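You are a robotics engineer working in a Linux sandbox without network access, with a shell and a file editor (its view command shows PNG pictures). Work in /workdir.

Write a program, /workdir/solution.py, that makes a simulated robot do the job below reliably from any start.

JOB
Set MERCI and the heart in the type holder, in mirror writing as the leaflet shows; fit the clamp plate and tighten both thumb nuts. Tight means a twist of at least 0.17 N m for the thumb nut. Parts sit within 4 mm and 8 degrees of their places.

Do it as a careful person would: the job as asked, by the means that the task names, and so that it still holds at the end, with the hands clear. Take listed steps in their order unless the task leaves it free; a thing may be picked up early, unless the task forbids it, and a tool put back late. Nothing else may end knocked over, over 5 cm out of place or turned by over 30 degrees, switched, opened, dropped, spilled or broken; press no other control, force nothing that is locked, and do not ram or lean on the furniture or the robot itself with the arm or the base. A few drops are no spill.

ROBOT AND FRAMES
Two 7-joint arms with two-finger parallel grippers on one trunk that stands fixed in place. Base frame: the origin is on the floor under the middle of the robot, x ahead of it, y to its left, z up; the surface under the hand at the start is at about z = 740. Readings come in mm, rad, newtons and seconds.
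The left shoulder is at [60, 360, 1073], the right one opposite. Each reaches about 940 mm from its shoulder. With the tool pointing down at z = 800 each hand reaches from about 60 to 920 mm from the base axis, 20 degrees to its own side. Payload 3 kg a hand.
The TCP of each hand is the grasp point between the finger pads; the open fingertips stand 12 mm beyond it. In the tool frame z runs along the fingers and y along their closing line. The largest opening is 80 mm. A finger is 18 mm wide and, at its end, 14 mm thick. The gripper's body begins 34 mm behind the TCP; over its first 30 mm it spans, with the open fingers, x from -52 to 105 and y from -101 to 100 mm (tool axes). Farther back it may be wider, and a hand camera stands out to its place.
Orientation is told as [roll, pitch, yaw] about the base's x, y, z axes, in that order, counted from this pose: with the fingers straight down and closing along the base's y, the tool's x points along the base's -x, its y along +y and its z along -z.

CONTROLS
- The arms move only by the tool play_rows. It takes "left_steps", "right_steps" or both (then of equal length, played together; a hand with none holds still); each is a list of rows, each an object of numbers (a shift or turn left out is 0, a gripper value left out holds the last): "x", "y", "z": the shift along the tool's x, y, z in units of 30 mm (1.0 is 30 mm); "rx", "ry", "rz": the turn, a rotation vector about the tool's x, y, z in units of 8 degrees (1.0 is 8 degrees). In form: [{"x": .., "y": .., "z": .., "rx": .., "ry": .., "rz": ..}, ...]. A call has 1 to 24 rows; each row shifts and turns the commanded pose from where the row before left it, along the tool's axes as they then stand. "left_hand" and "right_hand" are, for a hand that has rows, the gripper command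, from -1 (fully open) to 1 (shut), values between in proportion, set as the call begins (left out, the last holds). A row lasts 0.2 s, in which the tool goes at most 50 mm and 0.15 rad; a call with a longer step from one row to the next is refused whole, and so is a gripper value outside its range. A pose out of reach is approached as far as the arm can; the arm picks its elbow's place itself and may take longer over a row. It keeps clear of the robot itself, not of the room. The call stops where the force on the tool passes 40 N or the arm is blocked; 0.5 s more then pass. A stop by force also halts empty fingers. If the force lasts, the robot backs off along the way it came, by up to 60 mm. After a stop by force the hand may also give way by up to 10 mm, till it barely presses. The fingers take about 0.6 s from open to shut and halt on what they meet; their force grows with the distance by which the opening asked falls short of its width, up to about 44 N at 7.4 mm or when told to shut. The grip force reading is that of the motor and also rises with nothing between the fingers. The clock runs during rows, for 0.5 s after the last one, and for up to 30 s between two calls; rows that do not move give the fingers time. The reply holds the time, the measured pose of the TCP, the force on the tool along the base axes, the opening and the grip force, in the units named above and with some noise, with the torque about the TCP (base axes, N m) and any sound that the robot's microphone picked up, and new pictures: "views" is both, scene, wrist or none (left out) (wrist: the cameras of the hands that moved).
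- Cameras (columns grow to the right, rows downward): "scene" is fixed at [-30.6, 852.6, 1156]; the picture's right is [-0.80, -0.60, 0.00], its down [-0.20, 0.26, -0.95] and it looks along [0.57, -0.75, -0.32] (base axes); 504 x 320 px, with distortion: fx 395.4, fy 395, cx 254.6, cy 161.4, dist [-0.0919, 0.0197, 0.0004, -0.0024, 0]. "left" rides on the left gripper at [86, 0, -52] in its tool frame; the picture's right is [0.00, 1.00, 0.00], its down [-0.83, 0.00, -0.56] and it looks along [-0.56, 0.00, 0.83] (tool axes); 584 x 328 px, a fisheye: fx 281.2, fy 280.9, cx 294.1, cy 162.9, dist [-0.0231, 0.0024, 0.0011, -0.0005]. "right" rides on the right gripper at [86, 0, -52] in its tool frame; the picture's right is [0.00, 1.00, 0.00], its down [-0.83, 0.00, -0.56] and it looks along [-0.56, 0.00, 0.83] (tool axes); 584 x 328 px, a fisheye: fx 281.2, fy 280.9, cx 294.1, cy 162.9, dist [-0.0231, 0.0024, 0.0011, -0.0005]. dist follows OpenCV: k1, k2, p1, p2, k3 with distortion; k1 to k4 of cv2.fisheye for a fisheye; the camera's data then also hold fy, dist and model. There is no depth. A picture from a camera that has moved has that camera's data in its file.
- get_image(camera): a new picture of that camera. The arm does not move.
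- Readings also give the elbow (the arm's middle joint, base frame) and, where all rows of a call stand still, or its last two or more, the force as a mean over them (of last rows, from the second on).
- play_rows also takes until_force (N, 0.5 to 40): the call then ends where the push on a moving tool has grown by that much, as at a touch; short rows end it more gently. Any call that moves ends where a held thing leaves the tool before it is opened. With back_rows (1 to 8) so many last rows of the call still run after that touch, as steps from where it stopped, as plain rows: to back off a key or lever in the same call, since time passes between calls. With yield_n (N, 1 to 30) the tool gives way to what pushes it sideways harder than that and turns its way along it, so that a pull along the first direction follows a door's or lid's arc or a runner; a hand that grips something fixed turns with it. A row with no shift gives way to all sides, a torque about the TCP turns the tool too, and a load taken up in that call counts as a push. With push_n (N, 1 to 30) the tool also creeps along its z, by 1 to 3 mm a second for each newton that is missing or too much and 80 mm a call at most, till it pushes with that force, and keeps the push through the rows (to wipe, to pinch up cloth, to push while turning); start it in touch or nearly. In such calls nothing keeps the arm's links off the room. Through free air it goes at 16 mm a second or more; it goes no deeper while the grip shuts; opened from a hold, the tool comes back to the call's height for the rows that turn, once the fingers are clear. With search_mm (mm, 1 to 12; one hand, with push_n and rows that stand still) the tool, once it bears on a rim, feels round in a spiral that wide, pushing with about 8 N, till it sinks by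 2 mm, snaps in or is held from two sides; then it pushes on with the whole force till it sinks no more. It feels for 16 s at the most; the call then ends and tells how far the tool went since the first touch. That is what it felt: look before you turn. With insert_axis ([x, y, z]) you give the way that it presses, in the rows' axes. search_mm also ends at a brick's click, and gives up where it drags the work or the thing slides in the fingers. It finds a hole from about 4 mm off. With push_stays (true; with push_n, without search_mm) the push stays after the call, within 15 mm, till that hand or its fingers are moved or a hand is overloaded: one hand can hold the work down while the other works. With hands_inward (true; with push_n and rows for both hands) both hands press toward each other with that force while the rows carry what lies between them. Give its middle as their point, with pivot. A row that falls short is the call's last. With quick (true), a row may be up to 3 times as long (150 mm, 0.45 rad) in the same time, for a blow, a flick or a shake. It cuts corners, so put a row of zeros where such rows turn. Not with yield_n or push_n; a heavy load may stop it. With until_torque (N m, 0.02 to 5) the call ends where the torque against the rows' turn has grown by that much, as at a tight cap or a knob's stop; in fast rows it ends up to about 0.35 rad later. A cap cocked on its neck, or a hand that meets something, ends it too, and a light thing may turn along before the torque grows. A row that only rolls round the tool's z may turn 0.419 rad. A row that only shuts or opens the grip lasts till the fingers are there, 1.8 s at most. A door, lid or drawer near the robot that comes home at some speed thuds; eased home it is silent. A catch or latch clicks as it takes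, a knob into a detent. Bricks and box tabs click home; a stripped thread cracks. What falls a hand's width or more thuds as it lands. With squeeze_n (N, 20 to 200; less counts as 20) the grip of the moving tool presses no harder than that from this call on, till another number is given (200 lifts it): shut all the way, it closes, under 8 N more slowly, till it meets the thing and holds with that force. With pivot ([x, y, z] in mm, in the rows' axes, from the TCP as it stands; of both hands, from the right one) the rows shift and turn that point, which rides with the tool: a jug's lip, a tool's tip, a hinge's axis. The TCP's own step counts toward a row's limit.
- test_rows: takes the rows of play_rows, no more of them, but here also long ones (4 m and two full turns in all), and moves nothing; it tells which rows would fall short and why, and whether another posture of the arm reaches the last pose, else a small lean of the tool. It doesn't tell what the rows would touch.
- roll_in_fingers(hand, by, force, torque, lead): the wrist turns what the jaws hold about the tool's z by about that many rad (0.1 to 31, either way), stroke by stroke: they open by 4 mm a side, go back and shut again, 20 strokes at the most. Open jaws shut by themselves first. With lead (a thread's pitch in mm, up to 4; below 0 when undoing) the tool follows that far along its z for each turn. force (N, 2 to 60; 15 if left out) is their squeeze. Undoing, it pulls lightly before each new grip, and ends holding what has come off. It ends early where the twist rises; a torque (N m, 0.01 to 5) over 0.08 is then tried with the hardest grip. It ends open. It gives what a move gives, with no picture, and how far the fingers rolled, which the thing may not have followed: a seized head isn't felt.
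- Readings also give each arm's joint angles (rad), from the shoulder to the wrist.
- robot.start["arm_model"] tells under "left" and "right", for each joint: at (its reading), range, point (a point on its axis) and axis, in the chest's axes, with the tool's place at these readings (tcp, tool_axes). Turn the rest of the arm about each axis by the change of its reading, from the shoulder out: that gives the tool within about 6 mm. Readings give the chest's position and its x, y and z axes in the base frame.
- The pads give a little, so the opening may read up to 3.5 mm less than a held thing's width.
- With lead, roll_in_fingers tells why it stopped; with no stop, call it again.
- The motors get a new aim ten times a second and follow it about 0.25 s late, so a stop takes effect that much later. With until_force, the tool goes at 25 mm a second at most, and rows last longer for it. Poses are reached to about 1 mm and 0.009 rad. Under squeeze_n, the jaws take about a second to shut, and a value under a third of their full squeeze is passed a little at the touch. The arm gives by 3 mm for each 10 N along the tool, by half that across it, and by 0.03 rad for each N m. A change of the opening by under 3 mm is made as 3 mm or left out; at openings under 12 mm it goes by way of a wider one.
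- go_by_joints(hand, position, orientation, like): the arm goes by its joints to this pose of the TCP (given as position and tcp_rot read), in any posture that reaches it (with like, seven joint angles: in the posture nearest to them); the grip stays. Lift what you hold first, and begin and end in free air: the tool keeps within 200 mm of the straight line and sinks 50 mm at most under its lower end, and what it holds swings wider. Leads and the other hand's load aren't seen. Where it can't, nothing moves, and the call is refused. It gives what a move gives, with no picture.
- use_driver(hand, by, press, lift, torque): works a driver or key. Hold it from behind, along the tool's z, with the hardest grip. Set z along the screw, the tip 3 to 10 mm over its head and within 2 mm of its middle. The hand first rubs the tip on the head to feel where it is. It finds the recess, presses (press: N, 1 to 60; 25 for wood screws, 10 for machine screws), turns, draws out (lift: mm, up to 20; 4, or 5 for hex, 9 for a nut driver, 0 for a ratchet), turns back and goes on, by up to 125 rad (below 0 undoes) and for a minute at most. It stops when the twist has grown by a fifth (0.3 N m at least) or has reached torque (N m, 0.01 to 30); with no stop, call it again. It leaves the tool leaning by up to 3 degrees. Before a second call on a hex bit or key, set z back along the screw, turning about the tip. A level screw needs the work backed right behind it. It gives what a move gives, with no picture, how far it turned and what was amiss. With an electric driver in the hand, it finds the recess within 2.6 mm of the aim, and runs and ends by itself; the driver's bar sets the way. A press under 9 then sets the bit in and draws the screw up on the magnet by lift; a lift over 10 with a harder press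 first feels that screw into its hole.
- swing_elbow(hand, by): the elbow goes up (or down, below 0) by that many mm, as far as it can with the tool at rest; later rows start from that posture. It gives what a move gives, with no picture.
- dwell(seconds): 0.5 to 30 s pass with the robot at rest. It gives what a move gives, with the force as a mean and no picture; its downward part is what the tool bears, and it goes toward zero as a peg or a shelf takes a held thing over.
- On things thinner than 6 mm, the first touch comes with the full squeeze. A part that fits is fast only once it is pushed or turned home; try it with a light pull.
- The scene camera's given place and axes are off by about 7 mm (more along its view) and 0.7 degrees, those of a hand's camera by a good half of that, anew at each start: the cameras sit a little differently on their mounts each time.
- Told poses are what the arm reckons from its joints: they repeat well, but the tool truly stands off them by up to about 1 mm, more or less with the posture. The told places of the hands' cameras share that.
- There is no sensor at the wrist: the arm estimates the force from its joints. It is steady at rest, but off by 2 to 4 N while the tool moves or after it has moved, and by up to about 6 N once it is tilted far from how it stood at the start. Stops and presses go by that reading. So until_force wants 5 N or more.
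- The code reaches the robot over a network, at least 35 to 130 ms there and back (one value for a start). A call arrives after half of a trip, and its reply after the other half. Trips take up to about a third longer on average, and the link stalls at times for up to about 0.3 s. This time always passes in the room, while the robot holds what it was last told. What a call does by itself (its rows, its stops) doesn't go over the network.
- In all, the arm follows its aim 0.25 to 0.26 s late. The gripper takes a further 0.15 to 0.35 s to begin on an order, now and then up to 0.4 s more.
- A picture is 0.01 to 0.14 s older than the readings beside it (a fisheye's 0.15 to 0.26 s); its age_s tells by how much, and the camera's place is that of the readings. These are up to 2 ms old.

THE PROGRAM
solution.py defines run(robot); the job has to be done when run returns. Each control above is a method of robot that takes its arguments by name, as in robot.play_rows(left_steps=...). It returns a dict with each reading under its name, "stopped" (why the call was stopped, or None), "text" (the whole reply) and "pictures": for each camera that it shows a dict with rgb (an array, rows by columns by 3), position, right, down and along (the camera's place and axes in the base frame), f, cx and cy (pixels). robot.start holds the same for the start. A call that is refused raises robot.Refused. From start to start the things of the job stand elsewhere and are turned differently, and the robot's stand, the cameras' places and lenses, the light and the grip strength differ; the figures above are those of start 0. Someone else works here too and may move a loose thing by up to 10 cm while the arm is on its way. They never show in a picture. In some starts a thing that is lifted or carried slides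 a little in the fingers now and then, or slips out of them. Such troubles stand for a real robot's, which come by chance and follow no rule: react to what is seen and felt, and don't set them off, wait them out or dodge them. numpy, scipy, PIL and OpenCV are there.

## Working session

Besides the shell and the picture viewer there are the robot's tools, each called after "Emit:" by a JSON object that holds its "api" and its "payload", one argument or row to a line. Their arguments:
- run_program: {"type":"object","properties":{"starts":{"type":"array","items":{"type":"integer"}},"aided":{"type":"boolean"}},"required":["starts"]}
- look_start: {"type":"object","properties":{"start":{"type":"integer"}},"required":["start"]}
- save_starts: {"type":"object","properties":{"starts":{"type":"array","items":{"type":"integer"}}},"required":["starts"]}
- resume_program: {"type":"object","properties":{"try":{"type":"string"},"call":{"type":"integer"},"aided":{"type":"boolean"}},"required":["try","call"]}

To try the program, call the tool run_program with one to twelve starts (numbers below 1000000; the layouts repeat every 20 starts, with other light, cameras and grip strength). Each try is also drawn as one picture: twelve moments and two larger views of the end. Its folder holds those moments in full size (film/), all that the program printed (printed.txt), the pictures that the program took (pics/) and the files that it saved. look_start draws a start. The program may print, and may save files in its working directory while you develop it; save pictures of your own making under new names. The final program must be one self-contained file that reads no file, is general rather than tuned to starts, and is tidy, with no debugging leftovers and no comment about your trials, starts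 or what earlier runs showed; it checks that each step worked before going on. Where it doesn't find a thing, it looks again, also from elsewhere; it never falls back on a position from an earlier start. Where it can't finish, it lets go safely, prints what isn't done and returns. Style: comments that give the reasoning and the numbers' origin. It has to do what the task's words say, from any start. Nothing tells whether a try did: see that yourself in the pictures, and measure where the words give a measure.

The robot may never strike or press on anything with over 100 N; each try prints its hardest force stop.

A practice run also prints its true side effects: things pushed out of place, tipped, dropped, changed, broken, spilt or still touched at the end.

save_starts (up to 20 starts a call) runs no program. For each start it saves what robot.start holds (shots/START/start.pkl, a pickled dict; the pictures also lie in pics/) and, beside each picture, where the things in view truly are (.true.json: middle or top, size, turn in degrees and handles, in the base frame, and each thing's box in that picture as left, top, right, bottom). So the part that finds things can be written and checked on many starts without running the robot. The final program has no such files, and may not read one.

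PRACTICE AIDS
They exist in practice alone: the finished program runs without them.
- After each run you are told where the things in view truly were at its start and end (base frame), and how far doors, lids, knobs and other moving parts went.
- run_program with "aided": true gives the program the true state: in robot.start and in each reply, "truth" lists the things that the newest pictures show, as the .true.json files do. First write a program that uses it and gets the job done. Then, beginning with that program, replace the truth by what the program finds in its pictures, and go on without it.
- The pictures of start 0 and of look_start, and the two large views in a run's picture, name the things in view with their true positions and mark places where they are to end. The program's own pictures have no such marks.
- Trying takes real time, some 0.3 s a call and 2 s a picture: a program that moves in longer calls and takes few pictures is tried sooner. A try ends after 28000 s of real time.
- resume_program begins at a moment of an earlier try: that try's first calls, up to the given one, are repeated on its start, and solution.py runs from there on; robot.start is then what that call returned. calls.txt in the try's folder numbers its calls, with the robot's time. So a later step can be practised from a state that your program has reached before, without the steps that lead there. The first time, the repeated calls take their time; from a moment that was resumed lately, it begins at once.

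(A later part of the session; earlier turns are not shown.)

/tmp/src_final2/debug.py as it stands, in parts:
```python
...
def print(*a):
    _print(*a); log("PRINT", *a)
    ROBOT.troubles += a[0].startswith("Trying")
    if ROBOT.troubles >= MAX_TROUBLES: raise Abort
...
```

Emit:
{"api": "run_program", "payload": {
  "starts": [141,143,144,145,146,149,151]
}}

```text
start 141: the program ran to its end; ended at 1763 s after 700 calls; force stops 0; side effects: none; picture: runs/066_start141/film.png
truly, at the start (base frame, mm): type holder middle [544.0, -11.0, 757.0], turned 10.0 degrees; heart stamp middle [465.0, 426.0, 754.0], turned -38.0 degrees; letter i stamp middle [383.0, 284.0, 754.0], turned -177.0 degrees; letter c stamp middle [352.0, 106.0, 754.0], turned 37.0 degrees; letter r stamp middle [714.0, 151.0, 754.0], turned -150.0 degrees; letter e stamp middle [400.0, 152.0, 754.0], turned -31.0 degrees; letter m stamp middle [687.0, 282.0, 754.0], turned 74.0 degrees; clamp plate middle [595.0, -258.0, 756.0], turned -77.0 degrees; thumb nut middle [408.0, -134.0, 746.0], turned -173.0 degrees; thumb nut middle [408.0, -244.0, 746.0], turned -163.0 degrees; letter a stamp middle [474.0, 261.0, 760.0], turned -90.0 degrees; leaflet middle [785.0, -104.0, 873.0], turned -82.0 degrees; type board middle [505.0, 235.0, 743.0], turned -90.0 degrees; letter l stamp middle [536.0, 209.0, 760.0], turned -90.0 degrees; clamp rest middle [566.0, -265.0, 747.0], turned -77.0 degrees; small flower middle [417.0, 543.0, 758.0], turned -56.0 degrees
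truly, at the end (base frame, mm): type holder middle [546.0, -13.0, 757.0], turned 10.0 degrees; heart stamp middle [520.0, -69.0, 766.0], turned 10.0 degrees; letter i stamp middle [536.0, -65.0, 766.0], turned -170.0 degrees; letter c stamp middle [549.0, -63.0, 766.0], turned 10.0 degrees; letter r stamp middle [563.0, -61.0, 766.0], turned 10.0 degrees; letter e stamp middle [576.0, -58.0, 766.0], turned 10.0 degrees; letter m stamp middle [592.0, -55.0, 766.0], turned 10.0 degrees; clamp plate middle [555.0, -62.0, 762.0], turned 10.0 degrees; thumb nut middle [488.0, -75.0, 770.0], turned 171.0 degrees; thumb nut middle [622.0, -50.0, 770.0], turned 69.0 degrees; small flower middle [417.0, 675.0, 758.0], turned -90.0 degrees; small flower middle [417.0, 609.0, 758.0], turned -73.0 degrees; new bead middle [478.0, -691.0, 757.0], turned -90.0 degrees; small flower middle [484.0, 642.0, 758.0], turned -39.0 degrees; small flower middle [417.0, 543.0, 758.0], turned -56.0 degrees; end knob middle [478.0, -637.0, 755.0], turned -90.0 degrees
Trying to set the stamp R: something is in the way where the R was to go.
Trying to put thumb nut 2 on its stud: the left arm was stopped in row 1 (left hand): the held thing left the tool; the commanded pose is now the measured one.
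Done: the type is set and clamped.

start 143: the program ran to its end; ended at 1933 s after 717 calls; force stops 0; side effects: none; picture: runs/066_start143/film.png
truly, at the start (base frame, mm): type holder middle [477.0, -137.0, 757.0], turned -95.0 degrees; heart stamp middle [259.0, 64.0, 754.0], turned 110.0 degrees; letter i stamp middle [492.0, 75.0, 754.0], turned 69.0 degrees; letter c stamp middle [498.0, 34.0, 754.0], turned 109.0 degrees; letter r stamp middle [420.0, 146.0, 760.0], turned 124.0 degrees; letter e stamp middle [413.0, 264.0, 754.0], turned 143.0 degrees; letter m stamp middle [524.0, 154.0, 754.0], turned 59.0 degrees; clamp plate middle [443.0, -375.0, 756.0], turned -62.0 degrees; thumb nut middle [353.0, -39.0, 746.0], turned 102.0 degrees; thumb nut middle [289.0, -84.0, 746.0], turned -166.0 degrees; letter l stamp middle [423.0, 84.0, 760.0], turned -90.0 degrees; leaflet middle [688.0, -85.0, 873.0], turned -94.0 degrees; letter a stamp middle [360.0, 136.0, 760.0], turned -90.0 degrees; type board middle [391.0, 110.0, 743.0], turned -90.0 degrees; clamp rest middle [417.0, -389.0, 747.0], turned -62.0 degrees; twine reel middle [810.0, 250.0, 770.0], turned -20.0 degrees
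truly, at the end (base frame, mm): type holder middle [477.0, -137.0, 757.0], turned -93.0 degrees; heart stamp middle [429.0, -97.0, 766.0], turned -93.0 degrees; letter i stamp middle [428.0, -114.0, 766.0], turned 87.0 degrees; letter c stamp middle [427.0, -127.0, 766.0], turned -93.0 degrees; letter r stamp middle [427.0, -142.0, 766.0], turned -93.0 degrees; letter e stamp middle [425.0, -155.0, 766.0], turned -93.0 degrees; letter m stamp middle [425.0, -171.0, 766.0], turned -93.0 degrees; clamp plate middle [428.0, -133.0, 762.0], turned 87.0 degrees; thumb nut middle [431.0, -66.0, 770.0], turned 94.0 degrees; thumb nut middle [423.0, -202.0, 770.0], turned 83.0 degrees; small bead middle [378.0, -683.0, 754.0], turned -90.0 degrees; small bead middle [378.0, -629.0, 754.0], turned -90.0 degrees; end knob middle [378.0, -737.0, 755.0], turned -90.0 degrees; small bead middle [432.0, -683.0, 754.0], turned -90.0 degrees; cracked bead middle [432.0, -737.0, 757.0], turned -90.0 degrees; spacer bead middle [432.0, -629.0, 750.0], turned -90.0 degrees
Trying to set the stamp M: the left arm was stopped in row 7 (left hand): the held thing left the tool; the commanded pose is now the measured one.
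Done: the type is set and clamped.

start 144: the program ran to its end; ended at 1630 s after 571 calls; force stops 0; side effects: none; picture: runs/066_start144/film.png
truly, at the start (base frame, mm): type holder middle [463.0, 32.0, 757.0], turned -92.0 degrees; heart stamp middle [563.0, 159.0, 754.0], turned -125.0 degrees; letter i stamp middle [338.0, 53.0, 754.0], turned -115.0 degrees; letter c stamp middle [325.0, 255.0, 754.0], turned 89.0 degrees; letter r stamp middle [319.0, 191.0, 754.0], turned 171.0 degrees; letter e stamp middle [340.0, 10.0, 754.0], turned 136.0 degrees; letter m stamp middle [357.0, 431.0, 754.0], turned -18.0 degrees; clamp plate middle [386.0, -218.0, 756.0], turned -92.0 degrees; thumb nut middle [301.0, -133.0, 751.0], turned -47.0 degrees; thumb nut middle [495.0, -158.0, 746.0], turned -166.0 degrees; letter a stamp middle [424.0, 311.0, 760.0], turned -90.0 degrees; leaflet middle [752.0, -21.0, 873.0], turned -96.0 degrees; type board middle [455.0, 285.0, 743.0], turned -90.0 degrees; letter l stamp middle [486.0, 259.0, 760.0], turned -90.0 degrees; small flower middle [368.0, 593.0, 758.0], turned -56.0 degrees; small flower middle [434.0, 627.0, 758.0], turned -22.0 degrees
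truly, at the end (base frame, mm): type holder middle [465.0, 30.0, 757.0], turned -93.0 degrees; heart stamp middle [417.0, 68.0, 766.0], turned -93.0 degrees; letter i stamp middle [416.0, 52.0, 766.0], turned -93.0 degrees; letter c stamp middle [416.0, 38.0, 766.0], turned -93.0 degrees; letter r stamp middle [415.0, 24.0, 766.0], turned -93.0 degrees; letter e stamp middle [414.0, 10.0, 766.0], turned -93.0 degrees; letter m stamp middle [414.0, -5.0, 766.0], turned -93.0 degrees; clamp plate middle [416.0, 33.0, 762.0], turned -93.0 degrees; thumb nut middle [418.0, 100.0, 770.0], turned -73.0 degrees; thumb nut middle [412.0, -36.0, 770.0], turned 44.0 degrees; small flower middle [368.0, 659.0, 758.0], turned -73.0 degrees; keychain bar middle [465.0, -770.0, 814.0], turned -90.0 degrees; small flower middle [367.0, 725.0, 758.0], turned -90.0 degrees; small flower middle [368.0, 593.0, 758.0], turned -56.0 degrees; new bead middle [428.0, -641.0, 757.0], turned -90.0 degrees; small flower middle [434.0, 692.0, 758.0], turned -39.0 degrees
Done: the type is set and clamped.

start 145: the program ran to its end; ended at 1878 s after 747 calls; force stops 0; side effects: none; picture: runs/066_start145/film.png
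truly, at the start (base frame, mm): type holder middle [637.0, -139.0, 757.0], turned -3.0 degrees; heart stamp middle [603.0, 193.0, 760.0], turned -64.0 degrees; letter i stamp middle [618.0, 245.0, 754.0], turned 142.0 degrees; letter c stamp middle [790.0, 149.0, 754.0], turned 145.0 degrees; letter r stamp middle [511.0, -88.0, 754.0], turned 77.0 degrees; letter e stamp middle [654.0, 3.0, 757.0], turned -107.0 degrees; letter m stamp middle [480.0, 188.0, 754.0], turned -56.0 degrees; clamp plate middle [706.0, -389.0, 756.0], turned -105.0 degrees; thumb nut middle [544.0, -260.0, 746.0], turned 38.0 degrees; thumb nut middle [621.0, -450.0, 751.0], turned -80.0 degrees; letter a stamp middle [551.0, 114.0, 760.0], turned -91.0 degrees; letter l stamp middle [613.0, 62.0, 760.0], turned -91.0 degrees; type board middle [582.0, 88.0, 743.0], turned -91.0 degrees; small flower middle [584.0, 426.0, 758.0], turned -22.0 degrees; small flower middle [518.0, 393.0, 758.0], turned -56.0 degrees; clamp rest middle [677.0, -382.0, 747.0], turned -105.0 degrees
truly, at the end (base frame, mm): type holder middle [640.0, -142.0, 757.0], turned -3.0 degrees; heart stamp middle [601.0, -190.0, 766.0], turned -4.0 degrees; letter i stamp middle [617.0, -191.0, 766.0], turned 177.0 degrees; letter c stamp middle [631.0, -192.0, 766.0], turned -4.0 degrees; letter r stamp middle [645.0, -193.0, 766.0], turned -4.0 degrees; letter e stamp middle [659.0, -193.0, 766.0], turned -4.0 degrees; letter m stamp middle [674.0, -194.0, 766.0], turned -4.0 degrees; clamp plate middle [637.0, -192.0, 762.0], turned 176.0 degrees; thumb nut middle [705.0, -196.0, 770.0], turned -85.0 degrees; thumb nut middle [569.0, -188.0, 770.0], turned -94.0 degrees; small bead middle [578.0, -679.0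, 754.0], turned -90.0 degrees; small bead middle [578.0, -733.0, 754.0], turned -90.0 degrees
Trying to set the stamp C: the left arm was stopped in row 8 (left hand): the held thing left the tool; the commanded pose is now the measured one.
Trying to set the stamp heart: the left arm was stopped in row 3 (left hand): the held thing left the tool; the commanded pose is now the measured one.
Done: the type is set and clamped.

start 146: the program ran to its end; ended at 1935 s after 669 calls; force stops 0; side effects: none; picture: runs/066_start146/film.png
truly, at the start (base frame, mm): type holder middle [412.0, -98.0, 757.0], turned -107.0 degrees; heart stamp middle [409.0, 118.0, 760.0], turned -112.0 degrees; letter i stamp middle [299.0, 159.0, 754.0], turned 60.0 degrees; letter c stamp middle [334.0, 89.0, 754.0], turned 18.0 degrees; letter r stamp middle [491.0, 227.0, 760.0], turned 101.0 degrees; letter e stamp middle [583.0, -11.0, 754.0], turned 120.0 degrees; letter m stamp middle [554.0, 299.0, 754.0], turned 119.0 degrees; clamp plate middle [513.0, -375.0, 756.0], turned -67.0 degrees; thumb nut middle [355.0, -280.0, 746.0], turned 128.0 degrees; thumb nut middle [562.0, -240.0, 746.0], turned 1.0 degrees; leaflet middle [740.0, -148.0, 873.0], turned -83.0 degrees; letter a stamp middle [424.0, 161.0, 760.0], turned -90.0 degrees; letter l stamp middle [486.0, 109.0, 760.0], turned -90.0 degrees; type board middle [455.0, 135.0, 743.0], turned -90.0 degrees; small flower middle [367.0, 443.0, 758.0], turned -56.0 degrees; small flower middle [434.0, 477.0, 758.0], turned -22.0 degrees
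truly, at the end (base frame, mm): type holder middle [411.0, -101.0, 757.0], turned -109.0 degrees; heart stamp middle [375.0, -50.0, 766.0], turned -109.0 degrees; letter i stamp middle [370.0, -66.0, 766.0], turned 71.0 degrees; letter c stamp middle [366.0, -79.0, 766.0], turned -109.0 degrees; letter r stamp middle [361.0, -93.0, 766.0], turned -109.0 degrees; letter e stamp middle [357.0, -106.0, 766.0], turned -109.0 degrees; letter m stamp middle [352.0, -120.0, 766.0], turned -109.0 degrees; clamp plate middle [364.0, -86.0, 762.0], turned -109.0 degrees; thumb nut middle [341.0, -149.0, 770.0], turned -7.0 degrees; thumb nut middle [385.0, -21.0, 770.0], turned 1.0 degrees; small bead middle [428.0, -683.0, 754.0], turned -90.0 degrees; small bead middle [428.0, -629.0, 754.0], turned -90.0 degrees; end knob middle [428.0, -737.0, 755.0], turned -90.0 degrees; small bead middle [482.0, -683.0, 754.0], turned -90.0 degrees; new bead middle [428.0, -791.0, 757.0], turned -90.0 degrees; cracked bead middle [482.0, -737.0, 757.0], turned -90.0 degrees
Done: the type is set and clamped.

start 149: the program ran to its end; ended at 1715 s after 640 calls; force stops 0; side effects: none; picture: runs/066_start149/film.png
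truly, at the start (base frame, mm): type holder middle [485.0, 63.0, 757.0], turned -176.0 degrees; heart stamp middle [614.0, 191.0, 754.0], turned -3.0 degrees; letter i stamp middle [375.0, 267.0, 754.0], turned 3.0 degrees; letter c stamp middle [532.0, 284.0, 760.0], turned -146.0 degrees; letter r stamp middle [380.0, 396.0, 754.0], turned -149.0 degrees; letter e stamp middle [455.0, 415.0, 760.0], turned -77.0 degrees; letter m stamp middle [597.0, 413.0, 754.0], turned -75.0 degrees; clamp plate middle [525.0, -137.0, 756.0], turned -93.0 degrees; thumb nut middle [405.0, -282.0, 746.0], turned -103.0 degrees; thumb nut middle [623.0, -168.0, 746.0], turned -172.0 degrees; letter a stamp middle [467.0, 366.0, 760.0], turned -88.0 degrees; letter l stamp middle [530.0, 316.0, 760.0], turned -88.0 degrees; type board middle [498.0, 341.0, 743.0], turned -88.0 degrees; clamp rest middle [495.0, -136.0, 747.0], turned -93.0 degrees; small flower middle [418.0, 643.0, 758.0], turned -56.0 degrees; small flower middle [484.0, 676.0, 758.0], turned -22.0 degrees
truly, at the end (base frame, mm): type holder middle [483.0, 62.0, 757.0], turned -176.0 degrees; heart stamp middle [516.0, 114.0, 766.0], turned -176.0 degrees; letter i stamp middle [499.0, 113.0, 766.0], turned 3.0 degrees; letter c stamp middle [486.0, 112.0, 766.0], turned -177.0 degrees; letter r stamp middle [471.0, 111.0, 766.0], turned -177.0 degrees; letter e stamp middle [458.0, 111.0, 766.0], turned -177.0 degrees; letter m stamp middle [442.0, 109.0, 766.0], turned -177.0 degrees; clamp plate middle [480.0, 112.0, 762.0], turned -177.0 degrees; thumb nut middle [412.0, 108.0, 770.0], turned 134.0 degrees; keychain bar middle [515.0, -720.0, 814.0], turned -90.0 degrees; new bead middle [478.0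, -591.0, 757.0], turned -90.0 degrees; end knob middle [478.0, -537.0, 755.0], turned -90.0 degrees; large bead middle [532.0, -591.0, 757.0], turned -90.0 degrees; cracked bead middle [532.0, -537.0, 757.0], turned -90.0 degrees; small bead middle [478.0, -483.0, 754.0], turned -90.0 degrees; bead peg board middle [505.0, -510.0, 747.0], turned -90.0 degrees
Trying to set the stamp M: not all stamps and nuts were found.
Done: the type is set and clamped.

start 151: the program ran to its end; ended at 1725 s after 638 calls; force stops 0; side effects: none; picture: runs/066_start151/film.png
truly, at the start (base frame, mm): type holder middle [559.0, 84.0, 757.0], turned 12.0 degrees; heart stamp middle [387.0, 122.0, 754.0], turned -39.0 degrees; letter i stamp middle [360.0, -11.0, 754.0], turned -54.0 degrees; letter c stamp middle [584.0, 336.0, 754.0], turned 89.0 degrees; letter r stamp middle [386.0, 320.0, 754.0], turned 37.0 degrees; letter e stamp middle [467.0, 282.0, 760.0], turned 172.0 degrees; letter m stamp middle [641.0, 408.0, 754.0], turned 166.0 degrees; clamp plate middle [593.0, -164.0, 756.0], turned -86.0 degrees; thumb nut middle [412.0, -42.0, 746.0], turned 142.0 degrees; thumb nut middle [552.0, -266.0, 750.0], turned 90.0 degrees; letter a stamp middle [455.0, 331.0, 760.0], turned -87.0 degrees; clamp rest middle [563.0, -166.0, 747.0], turned -86.0 degrees; letter l stamp middle [520.0, 282.0, 760.0], turned -87.0 degrees; type board middle [487.0, 307.0, 743.0], turned -87.0 degrees; small flower middle [417.0, 643.0, 758.0], turned -56.0 degrees; small flower middle [484.0, 677.0, 758.0], turned -22.0 degrees
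truly, at the end (base frame, mm): type holder middle [558.0, 83.0, 757.0], turned 11.0 degrees; heart stamp middle [531.0, 27.0, 766.0], turned 11.0 degrees; letter i stamp middle [548.0, 30.0, 766.0], turned 10.0 degrees; letter c stamp middle [561.0, 32.0, 766.0], turned 10.0 degrees; letter r stamp middle [576.0, 36.0, 766.0], turned 10.0 degrees; letter e stamp middle [589.0, 38.0, 766.0], turned 10.0 degrees; letter m stamp middle [604.0, 41.0, 766.0], turned 10.0 degrees; clamp plate middle [567.0, 34.0, 762.0], turned -170.0 degrees; thumb nut middle [634.0, 46.0, 770.0], turned 28.0 degrees; thumb nut middle [500.0, 21.0, 770.0], turned 120.0 degrees; small flower middle [417.0, 643.0, 758.0], turned -56.0 degrees; small flower middle [417.0, 709.0, 758.0], turned -73.0 degrees; keychain bar middle [515.0, -720.0, 814.0], turned -90.0 degrees; small flower middle [417.0, 775.0, 758.0], turned -90.0 degrees; small flower middle [484.0, 677.0, 758.0], turned -22.0 degrees; small peg board middle [450.0, 710.0, 750.0], turned -90.0 degrees
Trying to fit the clamp plate: the right arm was stopped in row 4 (right hand): the held thing left the tool; the commanded pose is now the measured one.
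Done: the type is set and clamped.
```

```bash
cd /workdir; ls runs/066_start149/pics/*.png | sort -t/ -k4 -n | tail -8; python3 - <<'EOF'
import glob
from PIL import Image
fs=sorted(glob.glob('/workdir/runs/066_start149/pics/*.png'),key=lambda f:int(f.split('/')[-1].split('_')[0]))
sel=[fs[-7],fs[-6],fs[-2],fs[-1]]
W=Image.new('RGB',(1460,820))
for i,f in enumerate(sel): W.paste(Image.open(f).convert('RGB').resize((730,410),Image.BICUBIC),(730*(i%2),410*(i//2)))
W.save('/workdir/pics/end149.png'); print(sel)
EOF
tail -3 runs/066_start149/calls.txt
```

```text
runs/066_start149/pics/482_right.png
runs/066_start149/pics/542_right.png
runs/066_start149/pics/544_right.png
runs/066_start149/pics/595_right.png
runs/066_start149/pics/597_right.png
runs/066_start149/pics/649_right.png
runs/066_start149/pics/651_right.png
runs/066_start149/pics/702_right.png
['/workdir/runs/066_start149/pics/542_right.png', '/workdir/runs/066_start149/pics/544_right.png', '/workdir/runs/066_start149/pics/651_right.png', '/workdir/runs/066_start149/pics/702_right.png']
638 1709.8 s play_rows
639 1710.0 s test_rows
640 1714.7 s play_rows
```

View /workdir/pics/end149.png

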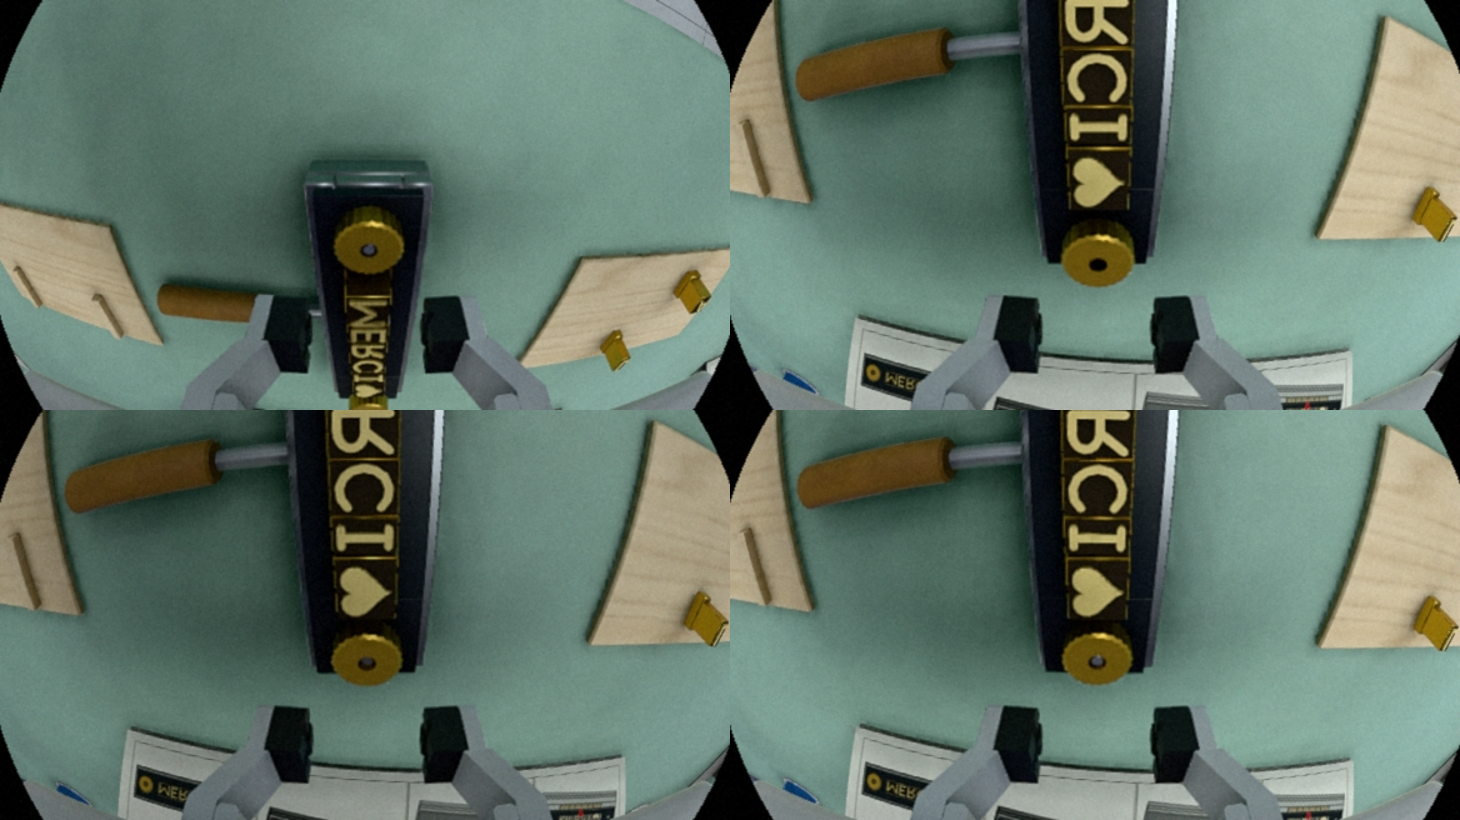

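```bash
cd /workdir; cmp solution.py runs/066_start151/solution.py && echo "delivered file = tested file"; grep -n "#" solution.py | sed -E 's/^([0-9]+):.*# /\1 /' | grep -v -- "-----" | cut -c1-135; cat runs/06[56]_*/printed.txt | sed -E 's/^Trying to [^:]*: //; s/(left|right)/X/g; s/row [0-9]+/row N/' | cut -c1-90 | sort | uniq -c; grep -l "left the tool" runs/06[56]_*/printed.txt | wc -l
```

```text
delivered file = tested file
18 Lengths are in mm and angles in degrees, unless a name or a comment says otherwise.
35 A fit may also break down on a picture that shows nothing of what was expected.
188 The corners of the picture are black beyond about 295 px from its centre.
251 Brass, and the cream of the letters at blue -0.3. In shadow the boards come near that, too.
258 on the dark plate, also where it glares
316 Between two black faces no edge shows, so the thing must not lie behind the edge either.
343 Of two edges the nearer one wins, unless the other is far stronger.
357 Neighbouring edge points err together, so each counts as if it were a whole pixel off.
368 How far a pose may move along and about its own axes (mm, rad).
438 All sizes were measured in close pictures and by touch. Every frame has its origin in the thing's underside.
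445 The holder: x runs along the slot, y toward the handle.
447 its body as a whole
456 round the slot and the stamps in it
466 round the two that carry it on its rest
467 The plate is black, but grey where it mirrors a lamp.
472 A leaflet is an A3 sheet that leans back on a stand; its frame lies in the middle of its lower edge.
496 The told mount is off by up to 9 mm, which is 25 px at the pads: so the fit may need another beginning.
500 The turn, up to 0.6 degrees, is freed once the pads are near; they don't show that about the closing line.
515 A stamp's x runs across its letter and y up the letter. It stands on a foot 24 mm deep; its body is 18 mm deep.
521 The middle lines of the strokes, 2.5 mm wide, as they show on the faces: mirrored.
583 Brass that glares is bleached, so what is overexposed tells nothing either.
605 Blur widens a blot by about 3 %.
655 Which shifts and turns are free, along and about x, y and z.
663 It turns about its middle or about its top; the latter keeps a marking that fits in place.
682 On its front or back a stamp is tilted by 8 degrees, since its foot stands out.
718 One that stands and has been seen from all sides is known even where the views disagree by a millimetre.
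735 Against the holder's dark steel it loses up to half of its edges.
817 Where the face is hardly seen, the edges have to tell the width: so the best fit of every kind stays in, too.
830 Most things rest flat; one is taken to lean only where that fits clearly better, and not through anything else.
838 The hand in tool axes, from its description and from its outline in the other hand's camera.
842 housing opposite the camera
843 camera
844 its stalk
847 The left hand's waiting place, which the right one mirrors: well above the leaflets, which are 265 mm high.
908 Link lengths from arm_model: shoulder to elbow, elbow to wrist, wrist to the hand's axis, and on to the TCP.
950 -- what the arm can reach
967 The small second term keeps the wrist's hinge defined where hand and forearm line up.
986 The elbow is straight at a span of 719 mm and folded to its stop at 213 mm.
989 Far across the body the shoulder joints come to their stops, and the wrist meets the other arm
990 from 230 mm off its shoulder on.
1009 The links are about 50 mm in radius; 10 mm more allow for another place of the elbow.
1050 The start itself may be a little too near to something that has been seen since.
1062 -- motions
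1083 A picture is up to 0.26 s old and the arm 0.25 s late: one more row lets both catch up.
1088 After fast rows the arm may still lag by some mm; then it gets one more.
1100 The robot does not tell its commanded pose. Poses scatter evenly about it, so a running
1101 mean of the misses keeps the two from drifting apart after stops.
1104 That is more than scatter: rows are steps in tool axes, so a slight turn adds up over a long way.
1110 An elbow that had to swing out stays there, in the way of the other arm, unless it is brought back.
1128 Where it can't get there, it rises as far as it can, and is then free to go by its joints.
1167 the top of the type board and of the plate's rest
1169 From the +x end of the slot, every letter's top toward the handle: that is the leaflet's mirror writing.
1173 A nut slides 4 mm over the stud's tip and then runs down a thread of 1 mm pitch to the plate.
1175 More of the plate's edges than this show only where it truly is.
1210 the latest survey
1213 the parts in the holder, by the names of their seats
1214 the other parts that have been recognised
1215 places with something of brass that has not been looked at closely
1216 and those where it was neither a stamp nor a nut
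1217 and all those where it was one
1218 where and how high the fingertips met something on their way down
1221 The table is 700 mm deep. A wall stands behind it, and reels 60 mm high along its last 130 mm.
1266 The work places to either side hold things up to 140 mm high, 730 mm or more from the holder.
1272 The plate's edges run right beside the holder's, so both are fitted together.
1275 A wide search finds a holder that was pushed aside, but it can be led astray by the edges of a shadow.
1280 The plate has some play across the row.
1317 Its tilt is told to about 2 degrees: it is taken to lean only where that is more or fits clearly better.
1330 The lower plane cuts whatever lies on the table or on a board, the upper one what lies on the holder.
1359 The fingers open this much wider than a thing, since its place is known to about 1 mm; less where it is cramped.
1361 How far the plate may be rolled about its length in a grip on its upper bar.
1374 With one finger in its window, the plate can also be held by a bar, even by the bar's edges, or by an end.
1410 150 mm2 of pad hold any of the things safely; then the middle is best, and high is better than low.
1415 The pads can bear its weight far off its middle, too; the window ends sooner.
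1441 A nut is the same at every turn, the plate and the I are after half a turn.
1444 The fingertips go down to what the part rests on, or else to a board or the holder's rim beside it.
1450 Leaning by over 53 degrees the wrist would touch the table, and far sooner about x, where the hand is wide.
1491 A plan may cost up to 30, so two bumps at a place rule out going as deep there, unless nothing else helps.
1503 The things on the other work places are lower than 33 mm.
1533 Waypoints and openings of the left hand, above and in front of the leaflets; the right one mirrors them.
1537 The stamps stop the open fingers at 42 degrees either way from square to the row.
1539 Twists in N m. The wrist's estimate is about 0.05 unsure, so the first lies that much above the 0.17 that is
1540 asked. At about the second the pads slip even in the hardest grip, which spares the thread.
1547 the arm that is not parked
1550 the troubles since something was last picked up or done
1551 the plan of the part in the hand
1552 the arms and waypoints of picks that went wrong
1555 whether anything has been picked up
1556 where the spare stamps stood before that
1558 -- getting about
1589 The holder and the row of stamps can hide what lies beside them.
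1617 -- finding things
1640 A thing whose kind is in doubt, or turns up too often, is looked at anew.
1668 Whatever is in it, the outer edges are there. Only the short ones show a shift along the slot.
1672 The holder scores 0.65 or more from afar and 0.5 or more from near; other things reach 0.6 and 0.4.
1674 A plate that has fallen onto it hides most of its edges, but hardly moves it.
1687 Under a nut the plate can't have moved, nor the stamps under the plate.
1703 Two views that show it only in part leave it open how it leans.
1716 It has fallen onto the row, and hides the stamps there.
1744 A part that was dropped is not among the other things that have lain farther off from the first.
1752 what lies right against it makes no spot of its own
1778 A thing that leans or fits badly gets two more looks, one that lies gets them at both its ends.
1785 Two things that lie close together make one blot, whose middle is that of neither.
1795 A nut that is found round a stud has been started there.
1816 In the row only the faces show clearly.
1822 Right beside the bright steel a letter matches less well, down to 0.6; in a single view it is known.
1836 It has dropped into the slot short of its seat, and is to be taken from there.
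1840 -- moving things
1864 A flat view tells distance badly, so then the earlier ones help.
1873 The wandering force estimate alone can end a press, so it takes two stops to tell of a touch.
1879 The fingers tell its width better than its outline did; the pads give by half a millimetre.
1885 The pads centre and square the part; along them it stays where it was.
1897 Brass mirrors what is near, so edges tell more than colours.
1900 It is long enough to show its depth, and how far an end hangs down, in one view.
1903 A small part is a little off along the pads, or has slid down them: one view can't tell both at once.
1938 Let go at a slant, a thing rocks upright; the narrowest stamp would fall over at 20 degrees, a nut at 65.
1945 A stamp lies on its side and a nut on its rim; that also rocks back from up to 24 degrees.
1949 A stamp can't be stood up from behind: its face has to point roughly at the robot or sideways.
1953 at least it comes into the open
1984 it has fallen into the holder or onto it
2013 The plate or a nut would hide an end of the holder, so with them the camera looks from beside the row.
2017 Nothing is held near the table's edge without need.
2023 Feeling its way, the part may have slid past this place already.
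2041 Feeling its way in, the part may have dragged the holder along.
2053 -- the steps
2065 A millimetre too far only shifts the holder, and makes sure that the row is closed.
2083 It has slid right over the thread, so it is upside down after all.
2135 The 6 mm of thread take about 38 strokes.
2140 A single reading may be a peak. Strokes in the hardest grip give a margin; then the twist has to
2141 show twice more. How well its rise is felt depends on the first grip, so the tests vary that.
2153 -- the whole
2189 The hands start somewhere over the table: first up, above the leaflets, then aside.
     14 Done: the type is set and clamped.
      3 not all stamps and nuts were found.
      1 something is in the way where the R was to go.
      1 the I does not sit X.
      1 the X arm has no free way.
      9 the X arm was stopped in row N (X hand): the held thing X the tool; the commanded pose is 
      1 the nut did not go in.
      1 the nut is not where it was.
6
```

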